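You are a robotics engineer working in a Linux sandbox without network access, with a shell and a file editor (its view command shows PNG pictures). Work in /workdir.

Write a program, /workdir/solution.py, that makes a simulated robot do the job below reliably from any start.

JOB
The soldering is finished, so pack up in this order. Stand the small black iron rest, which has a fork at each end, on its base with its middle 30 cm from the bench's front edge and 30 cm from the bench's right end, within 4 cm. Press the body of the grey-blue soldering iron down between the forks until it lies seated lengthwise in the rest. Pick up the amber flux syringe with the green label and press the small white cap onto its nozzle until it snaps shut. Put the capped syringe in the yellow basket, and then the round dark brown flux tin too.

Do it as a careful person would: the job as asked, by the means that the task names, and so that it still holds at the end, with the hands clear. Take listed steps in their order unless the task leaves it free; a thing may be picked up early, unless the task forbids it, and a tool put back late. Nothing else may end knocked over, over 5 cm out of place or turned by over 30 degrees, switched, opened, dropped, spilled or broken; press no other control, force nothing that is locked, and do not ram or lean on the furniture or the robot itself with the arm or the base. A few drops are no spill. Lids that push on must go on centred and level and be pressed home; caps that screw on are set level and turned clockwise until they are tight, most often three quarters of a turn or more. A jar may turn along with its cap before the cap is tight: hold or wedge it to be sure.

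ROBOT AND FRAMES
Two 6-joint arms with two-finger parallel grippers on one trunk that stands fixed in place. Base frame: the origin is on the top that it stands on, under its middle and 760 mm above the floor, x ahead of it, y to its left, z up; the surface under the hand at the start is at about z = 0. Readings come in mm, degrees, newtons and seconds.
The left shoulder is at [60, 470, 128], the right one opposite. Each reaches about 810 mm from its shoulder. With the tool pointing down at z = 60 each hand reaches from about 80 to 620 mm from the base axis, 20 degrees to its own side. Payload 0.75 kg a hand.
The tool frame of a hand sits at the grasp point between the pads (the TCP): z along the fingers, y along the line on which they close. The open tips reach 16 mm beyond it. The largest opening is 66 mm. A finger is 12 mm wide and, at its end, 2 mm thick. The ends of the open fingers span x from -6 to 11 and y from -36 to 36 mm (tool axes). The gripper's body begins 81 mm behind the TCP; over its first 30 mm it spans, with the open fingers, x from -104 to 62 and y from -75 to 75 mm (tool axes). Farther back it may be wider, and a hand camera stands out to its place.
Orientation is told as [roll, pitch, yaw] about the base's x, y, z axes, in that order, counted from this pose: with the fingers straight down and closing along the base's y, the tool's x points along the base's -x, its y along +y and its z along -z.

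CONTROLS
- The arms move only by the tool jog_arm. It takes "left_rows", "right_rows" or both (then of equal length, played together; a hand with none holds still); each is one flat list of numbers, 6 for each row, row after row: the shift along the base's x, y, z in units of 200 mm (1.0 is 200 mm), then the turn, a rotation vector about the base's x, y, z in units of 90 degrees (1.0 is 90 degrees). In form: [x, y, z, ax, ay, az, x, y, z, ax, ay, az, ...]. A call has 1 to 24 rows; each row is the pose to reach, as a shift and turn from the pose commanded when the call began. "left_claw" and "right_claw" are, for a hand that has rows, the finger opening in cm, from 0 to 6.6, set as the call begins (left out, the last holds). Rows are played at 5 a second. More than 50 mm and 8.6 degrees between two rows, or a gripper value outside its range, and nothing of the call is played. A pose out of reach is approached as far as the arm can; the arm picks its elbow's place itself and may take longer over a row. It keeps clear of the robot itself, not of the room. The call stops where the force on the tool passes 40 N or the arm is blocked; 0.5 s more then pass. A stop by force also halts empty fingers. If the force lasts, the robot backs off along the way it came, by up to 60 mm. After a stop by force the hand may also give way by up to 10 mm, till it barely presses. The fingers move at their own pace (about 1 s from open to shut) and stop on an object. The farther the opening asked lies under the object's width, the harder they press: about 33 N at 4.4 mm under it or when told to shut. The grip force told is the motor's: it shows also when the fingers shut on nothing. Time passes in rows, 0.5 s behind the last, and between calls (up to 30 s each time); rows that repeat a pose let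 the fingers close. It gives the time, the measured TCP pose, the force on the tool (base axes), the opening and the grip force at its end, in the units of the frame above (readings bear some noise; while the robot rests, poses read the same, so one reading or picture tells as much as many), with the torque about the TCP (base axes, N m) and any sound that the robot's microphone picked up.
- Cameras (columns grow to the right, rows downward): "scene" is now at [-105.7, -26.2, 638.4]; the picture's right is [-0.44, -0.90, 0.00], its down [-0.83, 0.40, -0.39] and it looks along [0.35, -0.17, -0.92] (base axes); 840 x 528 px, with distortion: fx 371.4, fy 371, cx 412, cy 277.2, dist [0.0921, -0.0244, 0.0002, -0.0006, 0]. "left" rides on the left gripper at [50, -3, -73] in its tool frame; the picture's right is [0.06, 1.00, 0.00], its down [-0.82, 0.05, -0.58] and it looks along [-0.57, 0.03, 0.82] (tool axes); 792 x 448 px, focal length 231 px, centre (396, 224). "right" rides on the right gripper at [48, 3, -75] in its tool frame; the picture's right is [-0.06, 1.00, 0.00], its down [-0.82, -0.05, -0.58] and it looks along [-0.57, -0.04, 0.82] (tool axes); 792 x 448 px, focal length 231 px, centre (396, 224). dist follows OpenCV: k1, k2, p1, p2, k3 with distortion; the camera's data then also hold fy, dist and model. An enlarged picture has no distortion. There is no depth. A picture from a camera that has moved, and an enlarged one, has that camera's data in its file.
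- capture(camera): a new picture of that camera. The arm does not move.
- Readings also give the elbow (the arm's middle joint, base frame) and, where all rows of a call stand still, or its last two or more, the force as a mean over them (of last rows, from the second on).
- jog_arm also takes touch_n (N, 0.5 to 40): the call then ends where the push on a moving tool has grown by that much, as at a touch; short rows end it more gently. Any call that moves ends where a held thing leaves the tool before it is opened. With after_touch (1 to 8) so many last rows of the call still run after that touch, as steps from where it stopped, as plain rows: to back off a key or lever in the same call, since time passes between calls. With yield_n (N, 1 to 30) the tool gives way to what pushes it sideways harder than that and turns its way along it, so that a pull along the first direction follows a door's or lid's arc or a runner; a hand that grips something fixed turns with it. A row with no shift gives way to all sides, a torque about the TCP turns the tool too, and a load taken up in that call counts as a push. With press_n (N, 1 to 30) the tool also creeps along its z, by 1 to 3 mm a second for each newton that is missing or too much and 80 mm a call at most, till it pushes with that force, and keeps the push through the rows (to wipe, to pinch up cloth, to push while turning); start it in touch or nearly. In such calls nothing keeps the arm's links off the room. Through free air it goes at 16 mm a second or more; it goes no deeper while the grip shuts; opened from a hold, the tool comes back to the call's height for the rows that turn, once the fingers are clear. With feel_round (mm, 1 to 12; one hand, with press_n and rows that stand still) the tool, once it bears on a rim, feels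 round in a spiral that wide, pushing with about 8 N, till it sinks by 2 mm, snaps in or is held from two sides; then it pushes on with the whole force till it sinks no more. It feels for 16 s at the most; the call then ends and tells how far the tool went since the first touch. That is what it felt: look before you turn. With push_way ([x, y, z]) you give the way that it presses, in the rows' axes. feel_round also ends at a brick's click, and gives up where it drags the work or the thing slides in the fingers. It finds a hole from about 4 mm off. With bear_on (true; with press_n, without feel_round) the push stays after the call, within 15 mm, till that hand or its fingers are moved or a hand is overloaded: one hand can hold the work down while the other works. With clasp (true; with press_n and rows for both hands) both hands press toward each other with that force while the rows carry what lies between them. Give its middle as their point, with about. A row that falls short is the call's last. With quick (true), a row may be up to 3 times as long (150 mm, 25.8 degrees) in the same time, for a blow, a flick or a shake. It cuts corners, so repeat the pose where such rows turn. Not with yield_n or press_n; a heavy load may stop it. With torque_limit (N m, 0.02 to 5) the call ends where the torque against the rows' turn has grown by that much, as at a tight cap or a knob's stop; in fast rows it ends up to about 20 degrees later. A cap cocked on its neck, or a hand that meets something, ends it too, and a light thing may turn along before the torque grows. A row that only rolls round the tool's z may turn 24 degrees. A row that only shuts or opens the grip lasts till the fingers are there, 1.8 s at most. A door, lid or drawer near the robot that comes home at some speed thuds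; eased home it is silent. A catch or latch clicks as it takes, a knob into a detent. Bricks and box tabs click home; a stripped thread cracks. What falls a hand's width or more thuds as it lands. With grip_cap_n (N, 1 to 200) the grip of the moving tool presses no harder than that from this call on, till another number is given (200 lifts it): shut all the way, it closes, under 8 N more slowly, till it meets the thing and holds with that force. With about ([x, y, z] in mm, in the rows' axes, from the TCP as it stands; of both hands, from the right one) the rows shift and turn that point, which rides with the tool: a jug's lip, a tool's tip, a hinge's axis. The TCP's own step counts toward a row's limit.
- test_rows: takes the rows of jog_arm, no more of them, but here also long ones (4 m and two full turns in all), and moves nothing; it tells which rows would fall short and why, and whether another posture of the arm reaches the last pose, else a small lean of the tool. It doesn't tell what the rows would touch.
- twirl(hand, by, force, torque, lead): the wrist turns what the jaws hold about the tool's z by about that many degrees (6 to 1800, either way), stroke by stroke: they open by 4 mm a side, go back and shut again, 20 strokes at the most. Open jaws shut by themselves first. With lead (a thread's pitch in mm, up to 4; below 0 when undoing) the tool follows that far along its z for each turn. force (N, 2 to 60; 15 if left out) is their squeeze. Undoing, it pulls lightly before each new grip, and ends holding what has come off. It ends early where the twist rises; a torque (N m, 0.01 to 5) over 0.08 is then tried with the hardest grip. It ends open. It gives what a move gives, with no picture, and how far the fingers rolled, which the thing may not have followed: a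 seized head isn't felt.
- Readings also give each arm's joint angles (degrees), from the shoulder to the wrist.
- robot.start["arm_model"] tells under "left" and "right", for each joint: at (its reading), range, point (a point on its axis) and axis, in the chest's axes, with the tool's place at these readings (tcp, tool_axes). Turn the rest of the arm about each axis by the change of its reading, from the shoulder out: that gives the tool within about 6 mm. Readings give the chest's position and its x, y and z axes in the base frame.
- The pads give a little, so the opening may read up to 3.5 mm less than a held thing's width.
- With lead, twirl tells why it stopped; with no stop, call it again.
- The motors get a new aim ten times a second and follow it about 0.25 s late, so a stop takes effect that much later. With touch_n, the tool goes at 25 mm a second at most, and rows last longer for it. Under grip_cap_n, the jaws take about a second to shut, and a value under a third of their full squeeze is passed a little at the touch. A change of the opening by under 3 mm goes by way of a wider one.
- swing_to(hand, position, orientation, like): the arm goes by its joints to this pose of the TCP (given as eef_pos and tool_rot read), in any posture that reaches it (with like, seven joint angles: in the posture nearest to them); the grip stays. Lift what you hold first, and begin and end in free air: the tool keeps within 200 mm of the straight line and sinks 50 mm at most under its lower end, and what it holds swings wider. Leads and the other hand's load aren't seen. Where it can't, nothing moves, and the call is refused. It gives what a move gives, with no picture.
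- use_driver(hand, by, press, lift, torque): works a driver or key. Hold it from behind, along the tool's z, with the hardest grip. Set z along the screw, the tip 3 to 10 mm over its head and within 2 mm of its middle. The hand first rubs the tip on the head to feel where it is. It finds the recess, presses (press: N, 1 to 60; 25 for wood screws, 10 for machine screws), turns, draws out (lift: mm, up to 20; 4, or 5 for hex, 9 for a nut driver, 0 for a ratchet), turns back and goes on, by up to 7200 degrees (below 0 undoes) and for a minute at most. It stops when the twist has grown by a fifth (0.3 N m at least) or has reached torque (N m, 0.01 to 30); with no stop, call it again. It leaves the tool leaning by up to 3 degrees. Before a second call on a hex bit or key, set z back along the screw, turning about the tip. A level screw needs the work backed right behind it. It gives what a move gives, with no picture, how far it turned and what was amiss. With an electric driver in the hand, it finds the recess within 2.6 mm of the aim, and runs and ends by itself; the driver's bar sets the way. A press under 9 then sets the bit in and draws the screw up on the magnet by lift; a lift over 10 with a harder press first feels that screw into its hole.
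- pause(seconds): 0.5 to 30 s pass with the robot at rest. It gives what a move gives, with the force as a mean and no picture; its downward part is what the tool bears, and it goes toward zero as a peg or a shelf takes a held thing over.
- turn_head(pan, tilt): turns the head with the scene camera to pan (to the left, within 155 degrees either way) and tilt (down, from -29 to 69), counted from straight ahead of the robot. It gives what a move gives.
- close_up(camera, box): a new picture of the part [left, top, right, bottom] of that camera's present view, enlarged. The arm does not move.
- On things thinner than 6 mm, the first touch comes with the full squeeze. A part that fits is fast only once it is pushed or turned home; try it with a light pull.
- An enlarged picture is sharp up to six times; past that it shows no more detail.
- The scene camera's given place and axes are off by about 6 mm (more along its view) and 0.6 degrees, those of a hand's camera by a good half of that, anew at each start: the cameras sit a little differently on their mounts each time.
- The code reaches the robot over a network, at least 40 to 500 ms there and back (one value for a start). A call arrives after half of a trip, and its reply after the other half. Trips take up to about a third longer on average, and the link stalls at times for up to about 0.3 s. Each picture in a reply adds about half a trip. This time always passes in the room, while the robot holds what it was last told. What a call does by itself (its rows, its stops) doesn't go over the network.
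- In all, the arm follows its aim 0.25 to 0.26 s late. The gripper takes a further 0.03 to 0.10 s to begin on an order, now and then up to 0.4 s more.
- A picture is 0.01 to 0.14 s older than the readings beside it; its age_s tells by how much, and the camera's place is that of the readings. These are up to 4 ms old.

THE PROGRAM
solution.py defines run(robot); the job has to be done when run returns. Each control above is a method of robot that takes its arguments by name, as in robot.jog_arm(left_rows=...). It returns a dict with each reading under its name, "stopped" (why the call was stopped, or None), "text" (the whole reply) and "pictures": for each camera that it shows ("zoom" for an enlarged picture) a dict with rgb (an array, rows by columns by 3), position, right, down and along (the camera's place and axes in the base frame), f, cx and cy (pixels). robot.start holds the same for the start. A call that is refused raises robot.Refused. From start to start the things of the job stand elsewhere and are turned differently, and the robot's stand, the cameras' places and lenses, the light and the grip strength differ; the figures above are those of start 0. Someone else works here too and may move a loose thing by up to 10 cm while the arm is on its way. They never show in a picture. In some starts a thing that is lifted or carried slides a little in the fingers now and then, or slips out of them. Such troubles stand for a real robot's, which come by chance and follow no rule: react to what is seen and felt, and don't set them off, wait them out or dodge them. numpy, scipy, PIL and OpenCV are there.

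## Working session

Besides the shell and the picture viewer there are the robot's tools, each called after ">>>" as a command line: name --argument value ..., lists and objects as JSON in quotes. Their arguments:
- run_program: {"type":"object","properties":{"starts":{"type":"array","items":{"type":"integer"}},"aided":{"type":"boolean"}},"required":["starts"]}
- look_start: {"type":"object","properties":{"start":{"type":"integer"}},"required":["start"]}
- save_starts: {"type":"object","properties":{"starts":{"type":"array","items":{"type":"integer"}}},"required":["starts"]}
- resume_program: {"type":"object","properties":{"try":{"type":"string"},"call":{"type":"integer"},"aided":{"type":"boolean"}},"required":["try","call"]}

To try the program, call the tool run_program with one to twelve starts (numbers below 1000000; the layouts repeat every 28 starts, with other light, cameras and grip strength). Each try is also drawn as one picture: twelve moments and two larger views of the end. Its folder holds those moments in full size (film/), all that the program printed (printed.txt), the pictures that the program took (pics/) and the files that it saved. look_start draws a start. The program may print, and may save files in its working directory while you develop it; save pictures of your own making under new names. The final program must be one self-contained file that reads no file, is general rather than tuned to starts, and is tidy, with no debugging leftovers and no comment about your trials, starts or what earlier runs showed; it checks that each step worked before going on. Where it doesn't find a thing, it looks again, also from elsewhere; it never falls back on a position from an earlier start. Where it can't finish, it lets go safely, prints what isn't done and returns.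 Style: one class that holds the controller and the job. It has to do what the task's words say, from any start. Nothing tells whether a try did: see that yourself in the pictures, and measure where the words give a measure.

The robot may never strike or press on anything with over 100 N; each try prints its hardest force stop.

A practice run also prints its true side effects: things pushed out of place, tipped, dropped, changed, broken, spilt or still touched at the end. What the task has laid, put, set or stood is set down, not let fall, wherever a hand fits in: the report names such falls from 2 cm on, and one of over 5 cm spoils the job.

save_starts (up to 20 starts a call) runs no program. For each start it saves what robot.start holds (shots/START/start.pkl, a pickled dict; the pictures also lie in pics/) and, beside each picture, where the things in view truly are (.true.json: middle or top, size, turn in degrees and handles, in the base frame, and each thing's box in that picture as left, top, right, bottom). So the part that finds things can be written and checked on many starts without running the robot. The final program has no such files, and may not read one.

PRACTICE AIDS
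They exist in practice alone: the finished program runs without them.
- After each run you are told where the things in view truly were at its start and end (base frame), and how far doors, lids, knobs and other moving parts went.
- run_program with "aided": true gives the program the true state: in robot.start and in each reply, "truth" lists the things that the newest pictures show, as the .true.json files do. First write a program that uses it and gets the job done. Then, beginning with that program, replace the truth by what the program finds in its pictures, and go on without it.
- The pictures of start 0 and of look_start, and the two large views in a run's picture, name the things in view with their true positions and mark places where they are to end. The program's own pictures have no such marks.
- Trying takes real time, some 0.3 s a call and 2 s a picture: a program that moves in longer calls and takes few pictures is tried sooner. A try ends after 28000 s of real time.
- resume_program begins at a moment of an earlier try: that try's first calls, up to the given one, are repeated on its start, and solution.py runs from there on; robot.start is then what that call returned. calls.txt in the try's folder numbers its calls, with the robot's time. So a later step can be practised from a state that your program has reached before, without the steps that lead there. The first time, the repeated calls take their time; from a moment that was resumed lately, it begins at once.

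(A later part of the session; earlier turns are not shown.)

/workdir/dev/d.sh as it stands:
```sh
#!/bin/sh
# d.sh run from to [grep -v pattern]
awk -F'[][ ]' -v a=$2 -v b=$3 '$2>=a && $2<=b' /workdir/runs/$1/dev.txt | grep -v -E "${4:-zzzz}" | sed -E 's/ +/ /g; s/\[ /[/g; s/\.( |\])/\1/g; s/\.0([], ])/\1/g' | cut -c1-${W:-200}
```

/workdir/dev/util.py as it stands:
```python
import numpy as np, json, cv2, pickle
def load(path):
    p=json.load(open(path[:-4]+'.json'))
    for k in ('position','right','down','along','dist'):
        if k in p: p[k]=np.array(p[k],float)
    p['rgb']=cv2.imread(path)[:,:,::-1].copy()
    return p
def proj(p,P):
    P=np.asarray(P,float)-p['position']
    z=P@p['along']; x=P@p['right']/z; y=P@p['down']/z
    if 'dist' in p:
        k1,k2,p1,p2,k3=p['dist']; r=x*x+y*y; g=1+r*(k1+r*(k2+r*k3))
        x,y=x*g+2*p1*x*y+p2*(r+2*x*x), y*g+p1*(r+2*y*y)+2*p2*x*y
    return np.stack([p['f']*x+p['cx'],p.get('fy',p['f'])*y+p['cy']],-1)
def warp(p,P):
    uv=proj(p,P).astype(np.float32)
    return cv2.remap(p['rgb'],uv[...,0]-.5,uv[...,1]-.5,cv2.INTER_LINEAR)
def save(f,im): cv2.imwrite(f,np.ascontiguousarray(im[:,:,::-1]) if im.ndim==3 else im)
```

```bash
cd /workdir && cat src/p5.py src/p6.py src/p7.py
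```

```text
    # ------------------------------------------------------------------ picking up and setting down

    def grips(self, name, pitches=(0, 7, -7, 15, -15), leans=(0,), shifts=(0,), lifts=(0,)):
        """Hand poses in a thing's own frame that take it off the bench; they pitch about their closing line."""
        xs, z, yaws = GRIPS[name]
        yaws = [yaw for yaw in yaws if yaw % 90 == 0 or self.rolls[name] % 180 == 0]
        return [self.pointing_down((x + shift, 0, z + lift), yaw, pitch) @ self.frame(turn=(lean, 0, 0))
                for lean, lift, pitch, shift, x, yaw in product(leans, lifts, pitches, shifts, xs, yaws)]

    def over_grip(self, name, grip, height=0):
        """The hand's pose that high over a grip on a thing, such that the open fingers stay off the bench."""
        pose, bench = self.places[name] @ grip, np.clip(self.lowest(self.places[name], self.shapes[name]), 0, 3)
        return self.raised(pose, height + max(0, bench + 1.2 - self.lowest(pose, self.fingers(OPENING[name]))))

    def stations(self, hand, name, loads, *skip):
        """A function that gives the stations of a hand that comes down to a pose to take or leave a thing."""
        obstacles, parts = self.obstacles(hand, name, *skip), self.hand_shape(OPENING[name], loads)
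        return lambda pose: [(hand, self.raised(pose, height), parts, obstacles) for height in (0, HOVER)]

    def choose_grip(self, hand, name, grips, least=0.1, skip=()):
        """The grip that leaves a hand the most room, given that idle hands will make way; or None."""
        stations = self.stations(hand, name, {}, *skip, *(each for each in SIDE if not self.loads[each]))
        return self.easiest(((grip, stations(self.over_grip(name, grip))) for grip in grips), least)

    def measure_fallen(self, name, view):
        """Fit a thing that may lie on its side, or on another thing; the view in which it was found helps with that."""
        pose, sighting = self.places[name], self.sightings.pop(name)
        if name == 'cap':
            return self.measure_any_way(name, pose, self.enlarge(view, name, pose), 3)
        if self.gap(pose, self.shapes[name], self.obstacles(name, *SIDE)) > 3:
            turned = pose @ self.frame(turn=(90, 0, 0))
            return self.measure(name, self.raised(turned, -self.lowest(turned, self.shapes[name])), view, 3)
        ray = (sighting['pose'] - pose)[:3, 3]
        rolls = {'iron': (0, 30, -30, 60, -60, 90), 'syringe': (0, 90)}.get(name, (0, 15, -15))
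        guesses = [self.frame(ray * height / ray[2]) @ pose @ self.frame(turn=(0, pitch, 0))
                   @ self.frame(turn=(roll, 0, 0))
                   for height, pitch, roll in product((2, 10, 18, 26), (0, 10, -10), rolls)]
        for spread in ((3, 3, 3, 8, 4, 4), (2, 2, 2, 4, 2, 2)):
            fits = [self.fit(self.shapes[name], guess, [sighting, view], spread, self.scenery(*self.places))
                    for guess in guesses]
            guesses = [pose for pose, _ in sorted(fits, key=lambda found: -found[1])[:5]]
        pose, quality = self.fit(self.shapes[name], guesses[0], [view], np.ones(6), self.scenery(name))
        return pose, quality * (self.lowest(pose, self.shapes[name]) > -4)

    def remeasure(self, name, view):
        """Measure a thing from close by, and see that it is still there; if the cap is not, it may have tumbled."""
        rise = 1 if view['placed'] and name != 'rest' else 3
        pose, quality = self.measure(name, self.places[name], view, 3, rise, 0.3)
        if name in self.sightings and name in WIDTH and (quality < NEAR_FIT[name] + 0.1 or name in self.dropped):
            fallen, better = self.measure_fallen(name, view)
            pose, quality = self.best([(pose, quality), (fallen, better + (0.05 if name in self.dropped else -0.05))])
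        if name == 'cap' and quality <= NEAR_FIT[name]:
            self.dropped.add(name)
        self.require(quality > NEAR_FIT[name], f'the {name} is not where it was')
        self.sightings.pop(name, None)
        self.note_place(name, pose)

    def pinches_tin(self, hand):
        return 'tin' in self.loads[hand] and self.gripped[hand] == TIN_THICKNESS

    def measure_load(self, name, view):
        """Measure a load, which may have slid or pivoted, in the hand that took the view; say if that worked.

        A pose in which less of the load's outline would show counts for less.
        """
        hand = view['camera']
        pose, screens = self.pose(hand), self.scenery(name)
        parts = self.moved(self.loads[hand][name], self.shapes[name])
        pivots = (0,) if self.pinches_tin(hand) else (0, -15, 15)
        spread, slips = (3, 1.5, 2, 2, 4, 2), product((0, -7, 7), (0, 4), pivots)
        if name == 'cap':
            spread, slips = (2, 1.5, 1, 0, 0, 0), [(0, 0, 0)]
        fits = [self.fit(parts, pose @ self.frame((x, 0, z), (0, turn, 0)), [view], spread, screens)
                for x, z, turn in slips]
        shown = [1 + len(self.outline(parts, seen, view, screens)[0]) for seen, _ in fits]
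        slid, better = self.best((seen, quality * min(1, count / shown[0]))
                                 for (seen, quality), count in zip(fits, shown))
        seen, quality = self.best([fits[0], (slid, better - 0.1)])
        if quality > 0.35:
            self.loads[hand][name] = inv(pose) @ seen @ self.loads[hand][name]
        return quality > 0.35

    def check_load(self, name, view):
        self.require(self.measure_load(name, view), f'the {name} is not in the hand as it was')

    def grasp(self, hand, width):
        """Shut the fingers; unless they meet something of about this width, open them again."""
        opening = self.opening(hand)
        self.set_claw(hand, 0)
        self.gripped[hand] = width
        holding = abs(self.opening(hand) - width) < 5.5
        if not holding:
            self.set_claw(hand, opening)
        self.require(holding, f'the {hand} hand missed its grip')

    def approach(self, hand, name, grip, height):
        """Bring a hand that high over a grip, with an idle hand out of its way, and measure the thing from there."""
        for other in SIDE:
            if other != hand and not self.loads[other]:
                self.park(other)
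        self.set_claw(hand, OPENING[name])
        self.travel(hand, self.over_grip(name, grip, height))
        self.remeasure(name, self.look(hand))

    def pick(self, hand, name, grip):
        """Take a thing off the bench with a grip, and see how it lies in the hand."""
        self.approach(hand, name, grip, HOVER)
        self.settle(hand, self.over_grip(name, grip, CARRY), 2.5)
        self.remeasure(name, self.look(hand))
        self.settle(hand, self.over_grip(name, grip), (2, 2, 0.9))
        self.grasp(hand, WIDTH[name])
        self.loads[hand][name] = inv(self.pose(hand)) @ self.places.pop(name)
        self.dropped.discard(name)
        self.slide(hand, self.raised(self.pose(hand), CARRY))
        if name == 'iron':
            self.roll_shape(name, 90 * (self.opening(hand) < IRON_HEIGHT + 0.7) - self.rolls[name])
        view = self.look(hand)
        self.check_load(name, view)
        self.review([view, self.look_round(*SEARCH_VIEWS[0])])

    def aim(self, hand, name, goal, height=0):
        """The pose at which a hand holds its load that high over a goal."""
        return self.raised(goal, height) @ inv(self.loads[hand][name])

    def set_down(self, hand, name, goal):
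        """Carry a load to a pose on the bench and let it touch there; by feel, if the load cannot be measured."""
        self.travel(hand, self.aim(hand, name, goal, CARRY))
        if self.measure_load(name, self.look(hand)):
            self.settle(hand, self.aim(hand, name, goal, 8), 3)
            self.slide(hand, self.aim(hand, name, goal, -1), 4)
            self.press(hand, 2)
        else:
            self.feel(hand, 2, push_way=[0, 0, -1])

    def let_go(self, hand, name, sink=0):
        """Open the hand, lift it off its load, which has that far to sink, and see that the load stays."""
        self.places[name] = self.raised(self.held(hand, name), -sink)
        self.loads[hand].clear()
        self.set_claw(hand, OPENING[name])
        self.back_off(hand, self.raised(self.pose(hand), HOVER))
        self.remeasure(name, self.look(hand))

    def lay_aside(self, hand, taker='right', grips=()):
        """Lay what a hand holds on a free spot near by, where the taker can use one of the grips, if any are given."""
        for name in list(self.loads[hand]):
            own, takers = self.stations(hand, name, self.loads[hand]), self.stations(taker, name, {}, hand)
            upright = self.pointing_down((0, 0, 0), self.heading(self.pose(hand)))
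            heading = self.heading(upright @ self.loads[hand][name])
            spots, sink = self.spots(50, self.pose(hand)), 0 if name == 'cap' else 2
            goals = (self.frame(spot + (0, 0, LOOKS[name][0] + sink + 1), (0, 0, heading + turn))
                     for turns in (TURNS[:13], TURNS[13:]) for spot in spots for turn in turns)
            goal = self.easiest((goal, own(self.aim(hand, name, goal)) + further)
                                for goal in goals for further in [takers(goal @ grip) for grip in grips] or [[]])
            self.require(goal is not None, f'there is no room to lay the {name} down')
            self.set_down(hand, name, goal)
            self.let_go(hand, name, sink)
            self.park(hand)

    def take(self, hand, name, grips):
        """Take a thing with the best of these grips."""
        self.make_handy(hand, name, grips)
        grip = self.choose_grip(hand, name, grips)
        self.require(grip is not None, f'there is no way to take the {name}')
        self.pick(hand, name, grip)

    def spare_grip(self, name):
        """A free hand and a grip with which it can move a thing, at worst brushing the job's other things; or None."""
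        grips = self.grips(name, TURNS[:7], *SPARE_GRIPS[name])
        for skip, hand in product(((), WIDTH), (hand for hand in SIDE if not self.loads[hand])):
            grip = self.choose_grip(hand, name, grips, 0.2, skip)
            if grip is not None:
                return hand, name, grip
        return None

    def make_handy(self, taker, name, grips):
        """Find a thing, see from above how it lies if it fell, and move it if the taker lacks room for the grips."""
        self.seek(name)
        if name in self.dropped and name in self.sightings and (spare := self.spare_grip(name)):
            self.approach(*spare, HOVER + CARRY)
        if self.choose_grip(taker, name, grips, 0.4) is None and (spare := self.spare_grip(name)):
            self.pick(*spare)
            self.lay_aside(spare[0], taker, [grip for grip in grips if np.isclose(grip[2, 2], grips[0][2, 2])])

    def hand_over(self, name, grips, width):
        """Pass a thing from the right hand to the left, which takes it across that width with one of the grips."""
        giver, laden = self.hand_shape(OPENING[name], {}), self.hand_shape(OPENING[name], self.loads['right'])
        taker, obstacles, pairs = self.hand_shape(width + PLAY, {}), self.obstacles(*SIDE), []
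        for grip in grips:
            other = self.loads['right'][name] @ grip
            if self.gap(other, taker, self.skin(giver)) > SAFE_GAP / 2:
                between = np.eye(4)
                turn, _ = Rotation.align_vectors([(0, 0, 1), other[:3, 2]], [(1, 0, 1), (-1, 0, 1)])
                between[:3, :3] = turn.as_matrix()
                pairs.append((grip, inv(between), inv(between) @ other))

        def options():
            spots = self.spots(40, self.frame((150, 0, 0)))[:150:2]
            for height, spot, yaw in product((40, 70, 100, 150), spots, range(0, 181, 20)):
                middle = self.pointing_down(spot + (0, 0, height), yaw)
                for grip, right, left in ((grip, middle @ right, middle @ left) for grip, right, left in pairs):
                    yield (grip, right), [('left', left, taker, obstacles), ('right', right, laden, obstacles),
                                          ('left', self.backed(left), taker, obstacles),
                                          ('right', self.backed(right), giver, obstacles)]

        plan = self.easiest(self.nearest_first(options()))
        self.require(plan, f'there is no room to hand the {name} over')
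        grip, pose = plan
        self.set_claw('left', width + PLAY)
        self.travel('right', pose)
        self.travel('left', self.backed(self.held('right', name) @ grip))
        self.check_load(name, self.look('right'))
        self.look('left')
        self.settle('left', self.held('right', name) @ grip, 1.5)
        self.grasp('left', width)
        self.loads['left'][name] = inv(grip)
        self.loads['right'].clear()
        self.set_claw('right', OPENING[name])
        self.back_off('right', self.backed(self.pose('right')))
        self.park('right')

    # ------------------------------------------------------------------ the rest and the iron

    def survey(self):
        """Calibrate the cameras and find the bench and the things on it."""
        self.calibrate_head()
        self.corner = self.find_corner()
        for name in LOOKS:
            self.find(name)
        self.require('basket' in self.places, 'the basket cannot be found')
        self.bare = self.map_bare()
        self.pile, _ = self.map_basket([self.basket_from_head()])
        self.calibrate('left')
        self.pile, self.yellow = self.map_basket(self.look_into_basket())
        self.park('left')
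        self.calibrate('right')
        self.surveyed = True

    def basket_from_head(self):
        top = self.apply(self.places['basket'], (0, 0, PILE_HEIGHT))
        return self.close_up(self.look_round(*SEARCH_VIEWS[0]), top, 150)

    def look_into_basket(self):
        """Views of the basket from the head and from the left hand."""
        self.park('left')
        view = self.basket_from_head()
        self.travel('left', self.pointing_down(self.places['basket'][:3, 3] + (-20, 110, PILE_HEIGHT + 70), 105, 20))
        return [view, self.look('left')]

    def calibrate(self, hand):
        """Calibrate a hand over the bare bench, turning it if that fails."""
        point = SHOULDER[hand] + (40, 230 * SIDE[hand], 20)
        for yaw in (0, 40, -40):
            if not self.arm_error[hand].any():
                self.travel(hand, self.pointing_down(point, yaw - 90 * SIDE[hand]))
                self.calibrate_hand(self.capture(hand))
        self.require(self.arm_error[hand].any(), f'the {hand} camera cannot be calibrated')

    def rest_placed(self):
        """Say if the rest was last seen at its place."""
        if 'rest' not in self.places.keys() - self.dropped:
            return False
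        return norm(self.places['rest'][:3, 3] - self.apply(self.corner, REST_GOAL)) < 30

    def seated(self):
        """Say if the iron was last seen lengthwise and right down in the rest."""
< truncated lines 267-339 >
...             above = self.pointing_down(self.apply(goal, CAP_SEAT), facing)
                yield (goal, facing), [('left', holding, holder, round_holder),
                                       ('left', self.raised(holding, CARRY), holder, round_holder),
                                       ('right', above, capper, round_capper)]

        plan = self.easiest(self.nearest_first(options()))
        self.require(plan, 'there is no room to stand the syringe')
        self.set_down('left', 'syringe', plan[0])
        return plan[1]

    def stand_cap(self):
        """Turn a tumbled cap back onto its open end: take it leaning one way, and set it down leaning the other."""
        self.cap_fell |= 'cap' in self.dropped
        self.make_handy('right', 'cap', self.grips('cap', [0]))
        grips = [self.pointing_down((0, 0, 0), yaw, pitch) @ self.frame((0, 0, 2.5))
                 for yaw, pitch in ((90, -35), (270, 45))]
        while self.rolls['cap']:
            self.take('right', 'cap', grips)
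            self.loads['right']['cap'] = self.loads['right']['cap'] @ self.frame(turn=(80, 0, 0))
            self.roll_shape('cap', -90)
            self.lay_aside('right')

    def measure_over_nozzle(self):
        """Measure the syringe from both hands, then the cap over it, with each view made to agree with the syringe."""
        parts, screens = self.shapes['syringe'], self.scenery('syringe')
        views = [self.close_up(self.look(hand), self.apply(self.held('left', 'syringe'), CAP_SEAT), 32)
                 for hand in SIDE]
        syringe, _ = self.fit(parts, self.held('left', 'syringe'), views, (4, 4, 4, 0, 2, 0), screens)
        for view in views:
            seen, quality = self.fit(parts, syringe, [view], (1.5, 1.5, 1.5, 0, 0, 0), screens)
            self.require(quality > 0.4, 'the nozzle is not seen')
            view['pose'] = syringe @ inv(seen) @ view['pose']
        self.loads['left']['syringe'] = inv(self.pose('left')) @ syringe
        parts, screens = self.shapes['cap'], self.scenery('cap')
        cap, quality = self.fit(parts, self.held('right', 'cap'), views, (2, 2, 2, 0, 0, 0), screens)
        self.require(quality > 0.4, 'the cap is not seen over the nozzle')
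        self.loads['right']['cap'] = inv(self.pose('right')) @ cap

    def cap_syringe(self):
        """Press the cap onto the standing syringe; a cap that has fallen and does not snap is upside down."""
        self.make_handy('left', 'syringe', self.syringe_grips())
        self.stand_cap()
        self.take('right', 'cap', self.grips('cap', [0]))
        self.park('right')
        self.take('left', 'syringe', self.syringe_grips())
        yaw = self.stand_syringe()

        def over_nozzle(height):
            seat = self.apply(self.held('left', 'syringe'), CAP_SEAT)
            return self.pointing_down(seat + (0, 0, height), yaw) @ self.frame(-self.loads['right']['cap'][:3, 3])

        self.travel('right', over_nozzle(30))
        self.look('right')
        self.cap_sound = None
        for attempt in range(2 if self.cap_fell else 4):
            home = over_nozzle(-15 - 4 * attempt)  # where the soft arm is commanded to as it presses
            yaw -= next((turn for turn in TURNS[:9] if self.in_reach('right', home @ self.frame(turn=(0, 0, turn)))), 0)
            self.settle('right', over_nozzle(10), 2)
            self.measure_over_nozzle()
            self.settle('right', over_nozzle(4), 1.2)
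            self.slide('right', over_nozzle(-0.5), 3)
            if self.cap_sound == 'snap':
                self.press('right', 4)
            else:
                self.feel('right', 14, feel_round=4)
            self.capped = self.cap_sound == 'snap'
            if self.capped:
                break
        if self.cap_fell and not self.capped:
            self.roll_shape('cap', 180)
        self.require(self.capped, 'the cap has not snapped on')
        self.loads['right'].clear()
        self.shapes['syringe'][5:] = self.moved(self.frame(CAP_SEAT, (0, 90, 0)), self.shapes['cap'])
        self.set_claw('right', OPENING['cap'])
        if self.opening('right') < OPENING['cap'] - RELEASE:  # caught between the left hand's fingers
            self.set_claw('right', WIDTH['cap'] + 1)
        self.back_off('right', self.raised(self.pose('right'), HOVER))
        self.park('right')

    # ------------------------------------------------------------------ the basket

    def remeasure_basket(self, views):
        parts, screens = self.shapes['basket'], self.scenery('basket')
        pose, quality = self.fit(parts, self.places['basket'], views, (3, 3, 0, 0, 0, 1.5), screens)
        self.require(quality > NEAR_FIT['basket'], 'the basket is not where it was')
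        self.places['basket'] = pose

    def relief(self, way, points, margin):
        """How high balls round the points reach along a way's z axis, on a grid of 2 mm about that axis."""
        points, relief = self.apply(inv(way), points), np.full((300, 300), -np.inf)
        points = points[norm(points, axis=1) < 290]
        np.maximum.at(relief, tuple(np.round(points[:, :2] / 2 + 150).astype(int).T), points[:, 2])
        reach = margin // 2
        ball = margin ** 2 - 4 * np.square(np.mgrid[-reach:reach + 1, -reach:reach + 1]).sum(0)
        return grey_dilation(relief, footprint=ball >= 0, structure=np.sqrt(ball.clip(0)))

    def deepest(self, name, turns):
        """The end and the slant of the straight way on which the left hand gets its load lowest into the basket."""
        basket, load = self.places['basket'], self.loads['left'][name]
        walls = np.vstack([self.skin(self.shapes['hollow']), self.skin(self.shapes['basket'])])
        walls = walls[(walls[:, 2] < RIM_HEIGHT - 10) | (self.outside(self.shapes['hollow'][0], walls) > 0.1)]
        contents = [self.apply(pose, self.skin(self.shapes[thing])) for thing, pose in self.stowed.items()]
        walls, pile = self.apply(basket, np.vstack([walls, *contents])), self.apply(basket, self.pile)
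        skin = self.skin(self.hand_shape(self.opening('left') + RELEASE, self.loads['left']))
        best = (RIM_HEIGHT, None)
        for slant in (0, -15, 15, -30, 30):
            way = basket @ self.frame(turn=(slant, 0, 0))
            relief = np.maximum(self.relief(way, walls, WALL_GAP), self.relief(way, pile, PILE_GAP))
            cells = np.argwhere(relief > -np.inf)
            ends = np.column_stack([2 * (cells - 150), grey_dilation(relief, 9)[tuple(cells.T)]])
            ends = self.apply(self.frame(turn=(slant, 0, 0)), ends)
            cells = cells[(self.outside(self.shapes['hollow'][0], ends) < 0) & (ends[:, 2] < RIM_HEIGHT)]
            for turn in turns if len(cells) else ():
                low = skin[self.apply(turn, skin)[:, 2] < PILE_HEIGHT]
                points = self.apply(inv(way) @ self.frame(basket[:3, 3]) @ turn, low)
                covered = (cells @ (300, 1))[:, None] + np.round(points[:, :2] / 2).astype(int) @ (300, 1)
                heights = (relief.take(covered) - points[:, 2]).max(1)
                spots = self.apply(way, np.column_stack([2 * (cells - 150), heights]))
                costs = abs(self.apply(inv(basket), spots + (turn @ load)[:3, 3])) @ (0.12, 0.4, 1)
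                pose = self.frame(spots[costs.argmin()]) @ turn
                if costs.min() < best[0] and self.joint_room('left', self.entrance(pose, slant)) > 0.6:
                    best = (costs.min(), (pose, slant))
        self.require(best[1], f'there is no room for the {name} in the basket')
        return best[1]

    def entrance(self, pose, slant, share=1.0):
        """The pose that lies this share of a slanting way out of the basket."""
        direction = (self.places['basket'] @ self.frame(turn=(slant, 0, 0)))[:3, 2]
        return self.frame(direction * share * PILE_HEIGHT / direction[2]) @ pose

    def stow(self, name):
        """Lower the left hand's load into the basket, keeping off what lies there, and let go."""
        turns = [self.pointing_down((0, 0, 0), yaw, pitch) @ self.frame(turn=(roll, 0, 0))
                 for yaw, pitch, roll in product(range(0, 360, 15), range(-20, 21, 10), (0, -12, 12))]
        middle = self.frame(self.apply(self.places['basket'], (0, 0, RIM_HEIGHT / 2)))
        turns = [turn for turn in turns if self.joint_room('left', middle @ turn) > 1]
        pose, slant = self.deepest(name, turns)
        self.travel('left', self.entrance(pose, slant))
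        view = self.look('left')
        self.check_load(name, view)
        self.remeasure_basket([view, self.basket_from_head()])
        pose, slant = self.deepest(name, [turn for turn in turns if norm(self.step_to(pose, turn)[3:]) < 25])
        self.travel('left', self.entrance(pose, slant))
        for share in (0.85, 0.35, 0.1):
            self.settle('left', self.entrance(pose, slant, share), 2.5)
        self.slide('left', pose, 4)
        self.require(self.cap_sound == 'snap', 'the cap has come off')
        self.stowed[name] = inv(self.places['basket']) @ self.held('left', name)
        self.loads['left'].clear()
        self.set_claw('left', self.opening('left') + RELEASE)
        self.back_off('left', self.entrance(pose, slant))
        self.set_claw('left', FULL_OPENING)

    def check_stowed(self, name):
        """See that more of the basket's inside is covered than before, and measure how the syringe has come to lie."""
        views = self.look_into_basket()
        _, yellow = self.map_basket(views)
        if (self.yellow - yellow).max() < 200:
            del self.stowed[name]
        self.require(name in self.stowed, f'the {name} is not seen in the basket')
        if name == 'syringe':
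            self.stowed[name] = self.find_stowed_syringe(views)
        self.yellow = yellow
        self.dropped.discard(name)
        self.park('left')

    def stow_syringe(self):
        """Stow the capped syringe, which the left hand usually still holds."""
        if not self.loads['left']:
            self.take('left', 'syringe', self.syringe_grips())
        self.stow('syringe')
        self.check_stowed('syringe')

    def stow_tin(self):
        """Stow the tin pinched like a coin; fingers that span its diameter do not fit into the basket."""
        if not self.loads['left']:
            self.take('right', 'tin', self.grips('tin'))
            self.hand_over('tin', [self.frame(turn=(0, 0, self.heading(inv(self.loads['right']['tin'])) + yaw))
                                   @ self.frame((13, 0, 0), (0, -90, 0)) @ self.frame(turn=(0, 0, roll))
                                   for yaw in (0, 180) for roll in (90, -90)], TIN_THICKNESS)
        self.stow('tin')
        self.check_stowed('tin')

    # ------------------------------------------------------------------ the job as a whole

    def shed(self, hand):
        """Free the fingers of a load that has slipped; note if it fell into the basket, or may have landed on end."""
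        name, grip = self.loads[hand].popitem()
        pose = self.pose(hand) @ grip
        in_basket = inv(self.places['basket']) @ pose
        if self.outside(self.shapes['hollow'][0], np.r_[in_basket[:2, 3], RIM_HEIGHT]) < 0:
            self.stowed[name] = in_basket
        elif name == 'syringe' and pose[2, 0] > 0.9:
            flange = pose @ self.frame((-40, 0, 0), (0, 90, 0))
            self.places[name] = self.standing(flange[:3, 3], self.heading(flange))
        self.dropped.add(name)
        self.set_claw(hand, self.gripped[hand] + RELEASE)
        self.retreat.setdefault(hand, self.raised(self.pose(hand), HOVER))

    def withdraw(self):
        """Back off, lay down the loads but for a pinched tin, and take the hands out of the way."""
        for hand in SIDE:
            if self.slipped(hand):
                self.shed(hand)
            if hand in self.retreat:
                self.back_off(hand, self.retreat[hand])
        for hand in sorted(SIDE, key=lambda hand: len(self.loads[hand])):
            if not self.pinches_tin(hand):
                self.lay_aside(hand)
            self.park(hand)

    def look_again(self):
        """Find anew whatever is not held, the topmost first; a thing that turns up on the bench is no longer stowed."""
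        self.withdraw()
        basket = self.places['basket']
        if self.find('basket') and abs(self.heading(inv(basket) @ self.places['basket'])) > 90:
            self.places['basket'] = self.places['basket'] @ self.frame(turn=(0, 0, 180))
        if self.capped and self.cap_sound != 'snap':
            self.capped = False
            self.dropped.add('cap')
            del self.shapes['syringe'][5:]
        known = set().union(*self.loads.values(), ['cap'] if self.capped else [])
        expected = {name: self.places.pop(name, None)
                    for name in ('iron', 'rest', 'syringe', 'tin', 'cap') if name not in known}
        if expected['iron'] is None and expected['rest'] is not None:
            expected['iron'] = expected['rest'] @ self.frame(IRON_SEAT)
        for name in sorted(expected, key=lambda name: name not in self.dropped):
            if self.confirm(name, expected[name], 0.6) or self.find(name) or self.confirm(name, expected[name], 0):
                self.stowed.pop(name, None)
        for name in self.dropped & self.stowed.keys():
            self.check_stowed(name)

    def give_up(self):
        """Lay down whatever is still held, and take the hands away."""
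        try:
            self.withdraw()
            for hand, name in [(hand, name) for hand in SIDE for name in self.loads[hand]]:
                self.feel(hand, 2, push_way=[0, 0, -1])
                self.let_go(hand, name)
        except Exception as trouble:
            print(f'Trouble while letting go: {trouble}')

    def run(self):
        """Do the steps in order; after any trouble, and at the end, look again and take up what is not done."""
        steps = (('placing the rest', self.place_rest, self.rest_placed),
                 ('seating the iron', self.seat_iron, self.seated),
                 ('capping the syringe', self.cap_syringe, lambda: self.capped),
                 ('stowing the syringe', self.stow_syringe, lambda: 'syringe' in self.stowed),
                 ('stowing the tin', self.stow_tin, lambda: 'tin' in self.stowed))
        for _ in range(ROUNDS):
            try:
                if self.surveyed:
                    self.look_again()
                else:
                    self.survey()
                if all(done() for _, _, done in steps):
                    return
                for _, step, done in steps:
                    if not done():
                        step()
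            except Exception as trouble:
                print(f'Looking again, because {trouble}')
        if self.surveyed:
            self.give_up()
        print('Not done:', ', '.join(words for words, _, done in steps if not done()) or 'the last check')


def run(robot):
    PackUp(robot).run()
```

```bash
cd /workdir && ls runs/043_start177 && ls runs/043_start177/pics | tail -60 | tr '\n' ' '; grep -n -i "slip\|left the tool\|cannot" runs/043_start177/dev.txt | head -10 | cut -c1-220
```

```text
calls.txt
dev.txt
film
film.png
log.pkl
maps.pkl
pics
printed.txt
solution.py
827_zoom.json 827_zoom.png 828_scene.json 828_scene.png 829_zoom.json 829_zoom.png 830_scene.json 830_scene.png 832_scene.json 832_scene.png 834_scene.json 834_scene.png 837_right.json 837_right.png 841_right.json 841_right.png 845_right.json 845_right.png 849_left.json 849_left.png 853_left.json 853_left.png 857_left.json 857_left.png 862_scene.json 862_scene.png 863_zoom.json 863_zoom.png 864_scene.json 864_scene.png 866_scene.json 866_scene.png 868_scene.json 868_scene.png 870_scene.json 870_scene.png 871_zoom.json 871_zoom.png 872_scene.json 872_scene.png 873_zoom.json 873_zoom.png 874_scene.json 874_scene.png 876_scene.json 876_scene.png 878_scene.json 878_scene.png 881_right.json 881_right.png 885_right.json 885_right.png 889_right.json 889_right.png 893_left.json 893_left.png 897_left.json 897_left.png 901_left.json 901_left.png 129:[189 t459] jog_arm TEXT ['stopped in row 2 (right hand): the held thing left the tool; the commanded pose is now the measured one'] stopped in row 2 (right hand): the held thing left the tool; the commanded pose is n
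130:[189 t459] TROUBLE the left arm was stopped in row 2 (right hand): the held thing left the tool; the commanded pose is now the measured one
159:[239 t568] TROUBLE the tin cannot be found
184:[283 t655] TROUBLE the tin cannot be found
210:[328 t742] TROUBLE the tin cannot be found
235:[372 t828] TROUBLE the tin cannot be found
260:[416 t915] TROUBLE the tin cannot be found
286:[461 t1003] TROUBLE the tin cannot be found
311:[505 t1090] TROUBLE the tin cannot be found
337:[550 t1179] TROUBLE the tin cannot be found
```

```bash
cd /workdir && W=200 dev/d.sh 043_start177 165 240 'zzzz'; ls runs/043_start177/pics | grep png | awk -F_ '$1>=175 && $1<=245' | tr '\n' ' '; cat dev/v.py; cat dev/off.py
```

```text
[165 t401] travel right [91.9 63.7 46.2] rpy[180 0 0] q [87 40 60 -0 79 -93] left [0.5 0.6 3.5 0.2 0.1 -0.3]
[166 t401] fit place tin q (0.79,) at [92 63 4] moved [0.4 -0.7 -1.3 0 -0.1 0 ]
[167 t404] slide right [0.7 -0.7 -20 ] left [0.5 -0.8 -1.9 -0.3 -0.2 -0 ] F [0, 2.7, 5.6] 
[168 t404] fit place tin q (0.78,) at [92 63 3] moved [-0.4 0.2 -0.6 -0.1 -0 -0 ]
[169 t408] slide right [0.6 -0.5 -23.9] left [0.8 1.3 1 0.3 -0.3 -0 ] F [-0.3, -5.7, 4] 
[170 t410] slide right [0.8 1.3 1 ] left [-0.8 -3.2 -2.8 -0.5 0.1 -0.1] F [-0.7, -8, 1.1] 
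[171 t411] slide right [-0.8 -3.2 -2.8] left [-0.1 -0 1.7 -0.1 0.1 -0 ] F [1.9, 17, -1.6] 
[172 t413] slide right [-0.1 -0 1.7] left [0.3 -3.6 -4.1 -0.6 -0.4 0.1] F [1.7, 21, -1.9] 
[174 t417] claw right 0 -> 50.5 32.9 at [91.6 68.9 7.4]
[175 t419] slide right [0 0 22] left [-1.1 -3 -2.8 -0.4 0.1 0.1] F [0.3, 0.9, -8.9] 
[176 t419] fit load tin q (18, 0.82, 0.82, 0.75) at [94 72 26] moved [1 6.1 -1.4 1.2 0.7 -0.8]
[178 t428] claw left 30 -> 30 0 at [227.8 364.4 179.9]
[181 t436] travel right [15 155 40] rpy[180 44.9 -40 ] q [82 44 66 48 53 -82] left [-0.3 -0.7 -0.9 -0.2 -0.1 -0.3]
[185 t452] travel left [-18.3 184 77 ] rpy[135.3 -0.2 50.2] q [136 -2 133 -50 66 35] left [-0.2 -0.8 0.4 0.3 0.1 -0.4]
[186 t452] fit load tin q (18, 0.86, 0.87, 0.85) at [13 157 32] moved [0 -0.1 0.5 -1.7 -1.9 -0 ]
[188 t457] slide left [24.9 -19.5 -36.1] left [-0.2 -0.7 0.3 -0.4 -0.4 0.3] F [-1.6, -0.5, 6.5] 
[189 t459] jog_arm TEXT ['stopped in row 2 (right hand): the held thing left the tool; the commanded pose is now the measured one'] stopped in row 2 (right hand): the held thing left the tool; the com
[189 t459] TROUBLE the left arm was stopped in row 2 (right hand): the held thing left the tool; the commanded pose is now the measured one
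[190 t461] claw right 60 -> 60.4 0.1 at [14.6 154.4 34.5]
[191 t463] slide right [0.4 0.6 5.5] left [-0.6 -1.1 -2.6 -0 0.1 0.2] F [1.5, 11, -6.7] 
[192 t466] slide left [-24.9 20 36.9] left [1.5 1.5 0.2 0.2 0 -0 ] F [-1.2, -1.7, -8.3] 
[195 t476] travel right [230 -360 178.2] rpy[-180 0 -147] q [33 -29 124 0 85 -0] left [0.4 1.6 -1.1 0.4 -0.6 0 ]
[198 t485] travel left [230 360 178.2] rpy[180 0 147] q [33 -29 124 -0 85 -0] left [-1.7 1.6 -1 -0.6 -0.4 -0.8]
[200 t485] fit spot True basket q (4, 0.62, 0.62, 0.62) at [273 121 0]
[208 t495] fit confirm True iron q (0.74,) at [229 -201 24] moved [1 -0.5 0 -0 0 0 ]
[210 t495] fit confirm True rest q (0.69,) at [237 -221 -1] moved [1.1 -0.8 0 0 0 -0.1]
[216 t511] claw right 66 -> 66.1 0.1 at [228.1 -363.7 179 ]
[217 t515] travel right [100 -170 180] rpy[180 0 -120] q [82 -10 107 0 83 22] left [1.1 -1.5 -0.7 -0.7 0.4 0.4]
[219 t520] travel right [230 -360 178.2] rpy[-180 0 -147] q [33 -29 124 0 85 -0] left [-0.8 1.5 0.7 0.7 -0.6 -0.2]
[220 t521] claw right 66 -> 66.1 0.1 at [230.6 -361.7 177.4]
[221 t525] travel right [192.8 -170 180 ] rpy[180 0 180] q [66 -5 102 0 83 66] left [-0.4 -2.3 -1.7 0.4 1.1 -0.2]
[223 t529] travel right [230 -360 178.2] rpy[-180 0 -147] q [33 -29 124 0 85 -0] left [0.2 2.9 1.7 -0.2 -1.2 0.6]
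[224 t531] claw right 66 -> 66.1 0.1 at [229.6 -363 176.3]
[225 t534] travel right [362.8 -170 180 ] rpy[180 0 180] q [44 14 78 0 88 44] left [-0.5 -1.5 -2.1 0.7 1.2 -0.5]
[227 t539] travel right [230 -360 178.2] rpy[-180 0 -147] q [33 -29 124 0 85 -0] left [0.3 -0 1.1 0 -1.1 0.3]
[228 t541] jog_arm TEXT ['heard: thud'] None
[228 t541] claw left 66 -> 66.1 0.1 at [231.7 358.7 182.5]
[229 t545] travel left [100 170 180] rpy[-180 0 120] q [82 -10 107 -0 83 22] left [1.4 1.6 -0.6 0.5 0.4 0.1]
[231 t549] travel left [230 360 178.2] rpy[180 0 147] q [33 -29 124 -0 85 -0] left [-0.1 -0.8 1.9 -0.3 -0.8 -0.1]
[232 t551] claw left 66 -> 66.1 0 at [229.9 361.1 176.1]
[233 t554] travel left [192.8 170 180 ] rpy[180 0 180] q [66 -5 102 -0 83 66] left [-1.9 2.7 -1.2 -0.3 1 0.3]
[235 t559] travel left [230 360 178.2] rpy[180 0 147] q [33 -29 124 -0 85 -0] left [1.9 -4 -0.2 -0.1 -1 -0.2]
[236 t560] claw left 66 -> 66.1 0 at [228 364.3 178.3]
[237 t564] travel left [362.8 170 180 ] rpy[180 0 180] q [44 14 78 -0 88 44] left [-2 -1.9 -0.5 -0.6 1 0.4]
[238 t564] register left False [0 0 0 0 0 0]
[239 t568] travel left [230 360 178.2] rpy[180 0 147] q [33 -29 124 -0 85 -0] left [1 2.1 1.4 -0.1 -0.8 -0.5]
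[239 t568] TROUBLE the tin cannot be found
[240 t570] slide right [1.7 1 1.2] left [-0.1 2 -0.1 0.3 0.1 -0.1] F [5.3, 0.6, -0.9] 
183_scene.png 184_zoom.png 186_left.png 194_right.png 196_right.png 205_right.png 206_scene.png 216_right.png 217_left.png 230_scene.png 231_zoom.png 232_scene.png 234_scene.png 236_scene.png 238_scene.png 239_zoom.png 240_scene.png 241_zoom.png 242_scene.png 244_scene.png from off import *
ims=[]
for a in sys.argv[2:]:
    run,ns=a.split(':')
    for n in map(int,ns.split(',')):
        J,v=at(run,n); print(run,n,v['camera'],J.opening('left'),J.opening('right'),J.state['right_grasp_force'])
        im=v['rgb'].astype(np.uint8); s=min(594/im.shape[1],336/im.shape[0]); im=cv2.resize(im,None,fx=s,fy=s,interpolation=cv2.INTER_AREA); o=np.zeros((336,594,3),np.uint8); o[:im.shape[0],:im.shape[1]]=im; ims.append(o)
tile(ims,int(sys.argv[1]))
import sys,glob,time,pickle,types; sys.path.insert(0,'/workdir/dev')
from util import load,save
from sol import *
np.set_printoptions(suppress=True,linewidth=200,precision=2)
def records(run):
    log=[l for l in pickle.load(open(run+'/log.pkl','rb'))]
    out=[]; F={c:iter(sorted(glob.glob(f'{run}/pics/*_{c}.png'),key=lambda f:int(f.split('/')[-1].split('_')[0]))) for c in ('scene','left','right','zoom')}
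    for i,l in enumerate(log):
        if i==0 and not glob.glob(run+'/pics/000_*'): continue
        for c in l['pics']:
            out.append(dict(l,i=i,file=next(F[c],None),cam=c if c!='zoom' else l['kw']['camera'],zoom=c=='zoom'))
    return out
def view(J,r):
    J.state.update(r['state']); return J.make_view(r['cam'],load(r['file']))
def boot(run,n=5):
    R=records(run)
    J=PackUp(types.SimpleNamespace(start=R[0]['state']))
    S=[r for r in R if r['cam']=='scene' and not r['zoom']]
    S=S[1:6] if len(S)>5 else ([S[0]]*2+S[1:])[-5:]
    it=iter(S); J.look_round=lambda *a: view(J,next(it))
    J.calibrate_head(); del J.look_round
    return J,R
def draw(J,v,items,pad=25,size=None):
    im=v['rgb'].astype(np.uint8).copy()
    P=[J.project(v,J.outline(p,T,v,v.get('screens',[]))[0]) for p,T in items]; A=np.vstack(P+[J.project(v,items[0][1][:3,3])[None]])
    lo=np.clip(A.min(0)-pad,0,np.array(im.shape[1::-1])-20).astype(int); hi=np.maximum(A.max(0)+pad,lo+20).astype(int)
    im=im[lo[1]:hi[1],lo[0]:hi[0]]; size=size or 380; s=size/max(im.shape[:2]); im=cv2.resize(im,None,fx=s,fy=s,interpolation=cv2.INTER_CUBIC)
    for p,c in zip(P,[(0,255,0),(255,0,255),(0,255,255),(255,0,0)]):
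        for u,w in (p-lo+.5)*s-.5: cv2.circle(im,(int(round(u)),int(round(w))),1,c,-1)
    o=np.zeros((size,size,3),np.uint8); o[:im.shape[0],:im.shape[1]]=im[:size,:size]; return o
def tile(ims,cols=4,f='pics/a.jpg'):
    ims=list(ims)+[ims[0]*0]*(-len(ims)%cols); save(f,np.vstack([np.hstack(ims[i:i+cols]) for i in range(0,len(ims),cols)]))
def at(run,n):
    """controller as it was right after call n of a Dev run (mind as of the next call), and that call's view"""
    run=run if run.startswith('/') else glob.glob(f'/workdir/runs/{run}')[0]
    log=pickle.load(open(run+'/log.pkl','rb')); J=PackUp(types.SimpleNamespace(start=log[n]['state']))
    J.__dict__.update(pickle.load(open(run+'/maps.pkl','rb'))); J.__dict__.update(log[min(n+1,len(log)-1)]['mind']); J.before=log[n]['mind']; J.log=log
    r=[r for r in records(run) if r['i']==n]
    return J,(J.make_view(r[0]['cam'],load(r[0]['file'])) if r else None)
def show(p): return f"{p[:3, 3].round(1)} rpy{Rotation.from_matrix(p[:3, :3]).as_euler('xyz', degrees=True).round(1)}"
def ready(run,n):
    J,v=at(run,n)
    for k,r in J.rolls.items(): J.shapes[k]=J.moved(J.frame(turn=(r,0,0)),J.shapes[k])
    if J.capped: J.shapes['syringe']+=J.moved(J.frame(CAP_SEAT,(0,90,0)),J.shapes['cap'])
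    if v and v['camera']!='scene': J.corrected(v)
    return J,v
```

```bash
cd /workdir && cat src/p4.py
```

```text
    # ------------------------------------------------------------------ planning

    def obstacles(self, *skip):
        """Points on all but the things and hands to skip."""
        items = self.scenery(*skip)
        for hand in (hand for hand in SIDE if hand not in skip):
            elbow, tips = self.links(hand, self.solve(hand, self.pose(hand)))
            items += [(elbow, self.shapes['forearm']), (tips, self.shapes['wrist'])]
        return np.vstack([self.apply(self.places['basket'], self.pile),
                          *(self.apply(pose, self.skin(parts)) for pose, parts in items)])

    def hand_shape(self, opening, loads):
        """The parts of a hand and of its loads, in the hand's frame."""
        held = [{**part, 'held': True} for name, pose in loads.items() for part in self.moved(pose, self.shapes[name])]
        return [*self.fingers(opening), *self.shapes['wrist'], *held]

    def lowest(self, pose, parts):
        return min(self.apply(pose, part['points'])[:, 2].min() for part in parts)

    def clearance(self, hand, pose, parts, obstacles):
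        """The room that a forearm and its hand have at a pose; a fence keeps their readings off the robot itself."""
        if any(norm(self.step_to(pose, barred)) < 12 for barred in self.barred):
            return 0
        elbow, _ = self.links(hand, self.solve(hand, pose))
        read_elbow, read_pose = self.links(hand, self.motors(hand, pose))
        return min(self.lowest(pose, self.shapes['wrist']), self.gap(pose, parts, obstacles),
                   self.gap(elbow, self.shapes['forearm'], obstacles),
                   self.gap(read_pose, [part for part in parts if 'held' not in part], self.fence),
                   self.gap(read_elbow, self.shapes['forearm'], self.fence))

    def easiest(self, options, least=0.1):
        """The choice that leaves joints and hands the most room, early ones preferred; None if all have too little.

        Each option is a choice and its stations; a station is what clearance() takes.
        """
        best = None
        for choice, stations in options:
            ease = 1
            for hand, pose, *_ in stations:
                if ease > least:
                    ease = min(ease, self.joint_room(hand, pose))
            for station in stations:
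                if ease > least:
                    ease = min(ease, self.clearance(*station) / SAFE_GAP)
            if ease > least:
                best, least = choice, ease + 0.1
            if least >= 1:
                break
        return best

    def nearest_first(self, options):
        """Options in the order of how high their first two stations are, and how far joints and loads have to move."""
        poses = {hand: self.pose(hand) for hand in SIDE}
        joints = {hand: self.solve(hand, poses[hand]) for hand in SIDE}

        def effort(hand, pose, *_):
            carried = len(self.loads[hand]) * norm(pose[:3, 3] - poses[hand][:3, 3])
            return norm(self.solve(hand, pose) - joints[hand]) + pose[2, 3] + 0.5 * carried

        return sorted(options, key=lambda option: sum(effort(*station) for station in option[1][:2]))

    @staticmethod
    def eased(count):
        """Shares of a way that takes 'count' steps at full pace, with a gentle start and end."""
        paces = np.convolve(np.ones(int(count) + 1), (1, 1, 1, 0.3))
        return np.cumsum(paces) / paces.sum()

    def arc(self, hand, start, end):
        """Poses close together on the way from one set of joint angles to another."""
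        poses = [self.links(hand, joints)[1] for joints in np.linspace(start, end, 11)]
        steps = np.array([self.step_to(*pair) for pair in zip(poses, poses[1:])])
        count = 10 * max(norm(steps[:, :3], axis=1).max() / 28, norm(steps[:, 3:], axis=1).max() / 6.5)
        return [self.links(hand, start + share * (end - start))[1] for share in self.eased(count)]

    def detours(self, hand, start, end):
        """Ways between two poses, as joint angles: lifted, drawn inward or through chance points; easy ones first."""
        low, high = np.array([JOINT_LOW + 3, JOINT_HIGH - 3]) + self.arm_error[hand][:6]

        def way(lift, pull):
            corners = []
            for pose in (start, end):
                inward = (SHOULDER[hand] - pose[:3, 3])[:2]
                rise = max(0, min(start[2, 3], end[2, 3]) + lift - pose[2, 3])
                corner = self.frame((*inward * pull / norm(inward), rise)) @ pose
                corners.append(self.solve(hand, corner).clip(low, high))
            return np.array([self.solve(hand, start), *corners, self.solve(hand, end)])

        def bent(joints):
            joints = np.insert(joints, 2, self.random.uniform(joints[1:3].min(0), joints[1:3].max(0)), axis=0)
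            for corner, size in zip(joints[1:4], self.random.uniform((0, 0.7, 0), 1)):
                pose = self.stepped(self.links(hand, corner)[1], size * self.random.normal(0, (35, 35, 15, 10, 10, 15)))
                corner[:] = self.solve(hand, pose).clip(low, high)
            return joints

        def effort(joints):
            joints = np.linspace(joints[:-1], joints[1:], 4, axis=1).reshape(-1, 6)
            tips = np.array([self.links(hand, angles)[1][:3, 3] for angles in joints])
            return norm(np.diff(np.hstack([tips, joints]), axis=0), axis=1).sum() + 3 * tips[:, 2].max()

        ways = [way(lift, pull) for lift, pull in product(range(0, 251, 25), (0, 50, 100, 160))]
        yield from ways[:12:4]
        for count in (10, 20, 40):
            yield from sorted(ways + [bent(joints) for joints in ways[4:32] * count], key=effort)

    def route(self, hand, end, parts):
        """The first clear way to a pose, as legs of poses; it may come close to things only near its ends."""
        start, obstacles = self.pose(hand), self.obstacles(hand)

        def room(pose):
            return min(self.clearance(hand, pose, parts, obstacles), self.lowest(pose, parts))

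        def spare(pose):
            needed = min(gap - 2 + 0.15 * norm(pose[:3, 3] - point) for point, gap in ends)
            return room(pose) - min(1.3 * SAFE_GAP, needed)

        ends, best, best_spare = [(pose[:3, 3], room(pose)) for pose in (start, end)], None, -SAFE_GAP
        for way in self.detours(hand, start, end):
            legs = [self.arc(hand, *pair) for pair in zip(way, way[1:]) if not np.allclose(*pair, atol=0.05)]
            least = 0
            for pose in (pose for leg in legs for pose in leg):
                if least > best_spare:
                    least = min(least, spare(pose))
            if least > best_spare:
                best, best_spare = legs, least + 3
            if best_spare >= 0:
                break
        if best is None:
            self.barred.append(end)
        self.require(best is not None, f'the {hand} hand has no clear way')
        return best

    # ------------------------------------------------------------------ moving

    def rows(self, hand, start, aims):
        """The argument that commands a hand from one set of joint angles through others."""
        first, *ends = (self.links(hand, joints)[1] @ self.frame(-TCP_TO_TIPS) for joints in (start, *aims))
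        return {f'{hand}_rows': np.ravel([self.step_to(first, end) / ROW_UNITS for end in ends]).tolist()}

    def in_reach(self, hand, pose):
        """Say if the robot's own checks allow a hand to go to a pose close by."""
        rows = self.rows(hand, self.joints(hand) + self.lead[hand], [self.motors(hand, pose)])
        return 'every row is in reach' in self.robot.test_rows(**rows)['text']

    def drive(self, hand, aims, **options):
        """Command sets of joint angles that lie close together, and wait for the arm."""
        last = self.joints(hand) + self.lead[hand]
        for batch in (aims[first:first + 21] for first in range(0, len(aims), 21)):
            rows = self.rows(hand, last, [*batch, batch[-1], batch[-1]])
            stopped = self.call('jog_arm', **rows, **options)['stopped']
            last = self.joints(hand) if stopped else batch[-1]
            self.lead[hand] = last - self.joints(hand)
            self.require(not stopped, f'the {hand} arm was {stopped}')
            self.require(not self.slipped(hand), f'the load of the {hand} hand has slipped')

    @staticmethod
    def dead_band(joints):
        """The least and the greatest lead of each joint's command at which friction holds the joint still."""
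        shoulder, forearm = np.radians(np.cumsum(joints[1:3]))
        reach = (UPPER_ARM @ (np.cos(shoulder), 0, np.sin(shoulder)) + FOREARM * np.sin(forearm)) / 1000
        sag = np.array([0, 1.25 - 4.3 * reach, 0.1 - 1.4 * reach, 0, 0, 0])
        friction = np.array([0.1, 0.25 + 1.9 * reach, 0.42, 0.22, 0.26, 0.05])
        return sag - friction, sag + friction

    def follow(self, hand, poses):
        """Move through poses that lie close together, leading each joint by its sag and friction."""
        path = np.array([self.motors(hand, pose) for pose in (self.pose(hand), *poses)])
        path += self.joints(hand) - path[0]
        leads = [np.clip(self.lead[hand], *self.dead_band(path[0]))]
        for before, joints in zip(path, path[1:]):
            leads.append(np.clip(leads[-1] + np.clip(12 * (joints - before), -1.3, 1.3), *self.dead_band(joints)))
        self.lead[hand] = leads[0]
        self.drive(hand, path[1:] + leads[1:])
        self.lead[hand] = np.where(np.ptp(path, axis=0) > 0.5, leads[-1], self.lead[hand])

    def slide(self, hand, end, stride=10):
        """Move straight to a pose."""
        start = self.pose(hand)
        step = self.step_to(start, end)
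        count = max(norm(step[:3]) / stride, norm(step[3:]) / 4)
        self.follow(hand, [self.stepped(start, share * step) for share in self.eased(count)])

    def settle(self, hand, pose, tolerance=1.0):
        """Move straight to a pose, and make up for what the soft joints leave undone unless the hand is resisted."""
        for _ in range(4):
            error = self.step_to(self.pose(hand), pose)
            if norm(error[:3] / tolerance) < 1 and norm(error[3:]) < 2:
                return
            self.slide(hand, pose)
            arrived = norm(self.step_to(self.pose(hand), pose)[:3]) < 13
            if not arrived:
                self.barred.append(pose)
            self.require(arrived, f'the {hand} hand is held up')
            if norm(self.state[f'{hand}_wrist_force']) > 20:
                self.ease_off(hand)
                return

    def push_lead(self, hand, force):
        """How far the commands have to lead the joints for a hand to press straight down with this many newtons."""
        joints = self.joints(hand)
        heights = np.array([self.links(hand, joints + turn)[1][2, 3] for turn in np.eye(7, 6) * 0.1])
        return force * (heights[-1] - heights[:-1]) / np.radians(0.1) / 1000 / STIFFNESS

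    def ease_off(self, hand):
        """Bring the commands back to where the joints are, so that the hand no longer presses."""
        joints = self.joints(hand)
        self.drive(hand, joints + np.linspace(self.lead[hand], np.mean(self.dead_band(joints), axis=0), 4)[1:])

    def press(self, hand, force):
        """Press straight down on what the hand or its load touches, and ease off."""
        start = self.joints(hand) + self.lead[hand]
        self.drive(hand, np.linspace(start, start + self.push_lead(hand, force), 6)[1:])
        self.ease_off(hand)

    def feel(self, hand, force, **options):
        """Let the hand creep down till it presses with this force, and ease off."""
        if self.call('jog_arm', **{f'{hand}_rows': [0] * 36}, press_n=force, **options)['stopped']:
            self.lead[hand] = np.zeros(6)
        else:
            self.lead[hand] = self.push_lead(hand, force)
            self.ease_off(hand)

    def travel(self, hand, pose):
        """Move by a clear way to a pose, which is where the hand returns to after any trouble close by."""
        self.retreat.pop(hand, None)
        for leg in self.route(hand, pose, self.hand_shape(self.opening(hand), self.loads[hand])):
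            self.follow(hand, leg)
        self.retreat[hand] = pose

    def back_off(self, hand, pose):
        self.retreat.pop(hand, None)
        self.slide(hand, pose)

    def set_claw(self, hand, opening):
        self.drive(hand, [self.joints(hand) + self.lead[hand]], **{f'{hand}_claw': min(opening, FULL_OPENING) / 10})

    def park(self, hand):
        """Take a hand out of the way of the other and of the head camera; a load stays low over the bare bench."""
        pose = self.pointing_down(SHOULDER[hand] + (170, 110 * SIDE[hand], 50), 180 + 33 * SIDE[hand])
        if self.loads[hand]:
            parts, obstacles = self.hand_shape(self.opening(hand), self.loads[hand]), self.obstacles(hand)
            other_base = SHOULDER[hand] * (1, -1, 0)
            spots = sorted(self.spots(25, self.pose(hand)), key=lambda spot: -min(norm(spot - other_base), 830))
            height = CARRY - self.lowest(self.pointing_down((0, 0, 0), 0), parts)
            poses = (self.pointing_down(spot + (0, 0, height), 120 * SIDE[hand] + turn)
                     for spot in spots for turn in TURNS[:13])
            pose = self.easiest((pose, [(hand, pose, parts, obstacles)]) for pose in poses)
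            self.require(pose is not None, f'there is no room for the {hand} hand to wait')
        if norm(self.step_to(self.pose(hand), pose)) > SAFE_GAP:
            self.travel(hand, pose)

    @staticmethod
    def require(condition, trouble):
        if not condition:
            raise RuntimeError(trouble)
```

```bash
cd /workdir; python dev/v.py 3 043_start177:199,203,205,213,215,230,234,238,244; grep -n "thud" runs/043_start177/dev.txt | cut -c1-120
```

```text
043_start177 199 scene 8.7 60.4 0.0
043_start177 203 scene 8.7 60.4 0.0
043_start177 205 scene 8.7 60.4 0.0
043_start177 213 scene 8.7 60.4 0.1
043_start177 215 scene 8.7 60.4 0.0
043_start177 230 left 66.1 66.1 0.1
043_start177 234 left 66.1 66.1 0.1
043_start177 238 left 66.1 66.1 0.0
043_start177 244 scene 66.1 66.1 0.2
148:[228 t541] jog_arm TEXT ['heard: thud'] None
```

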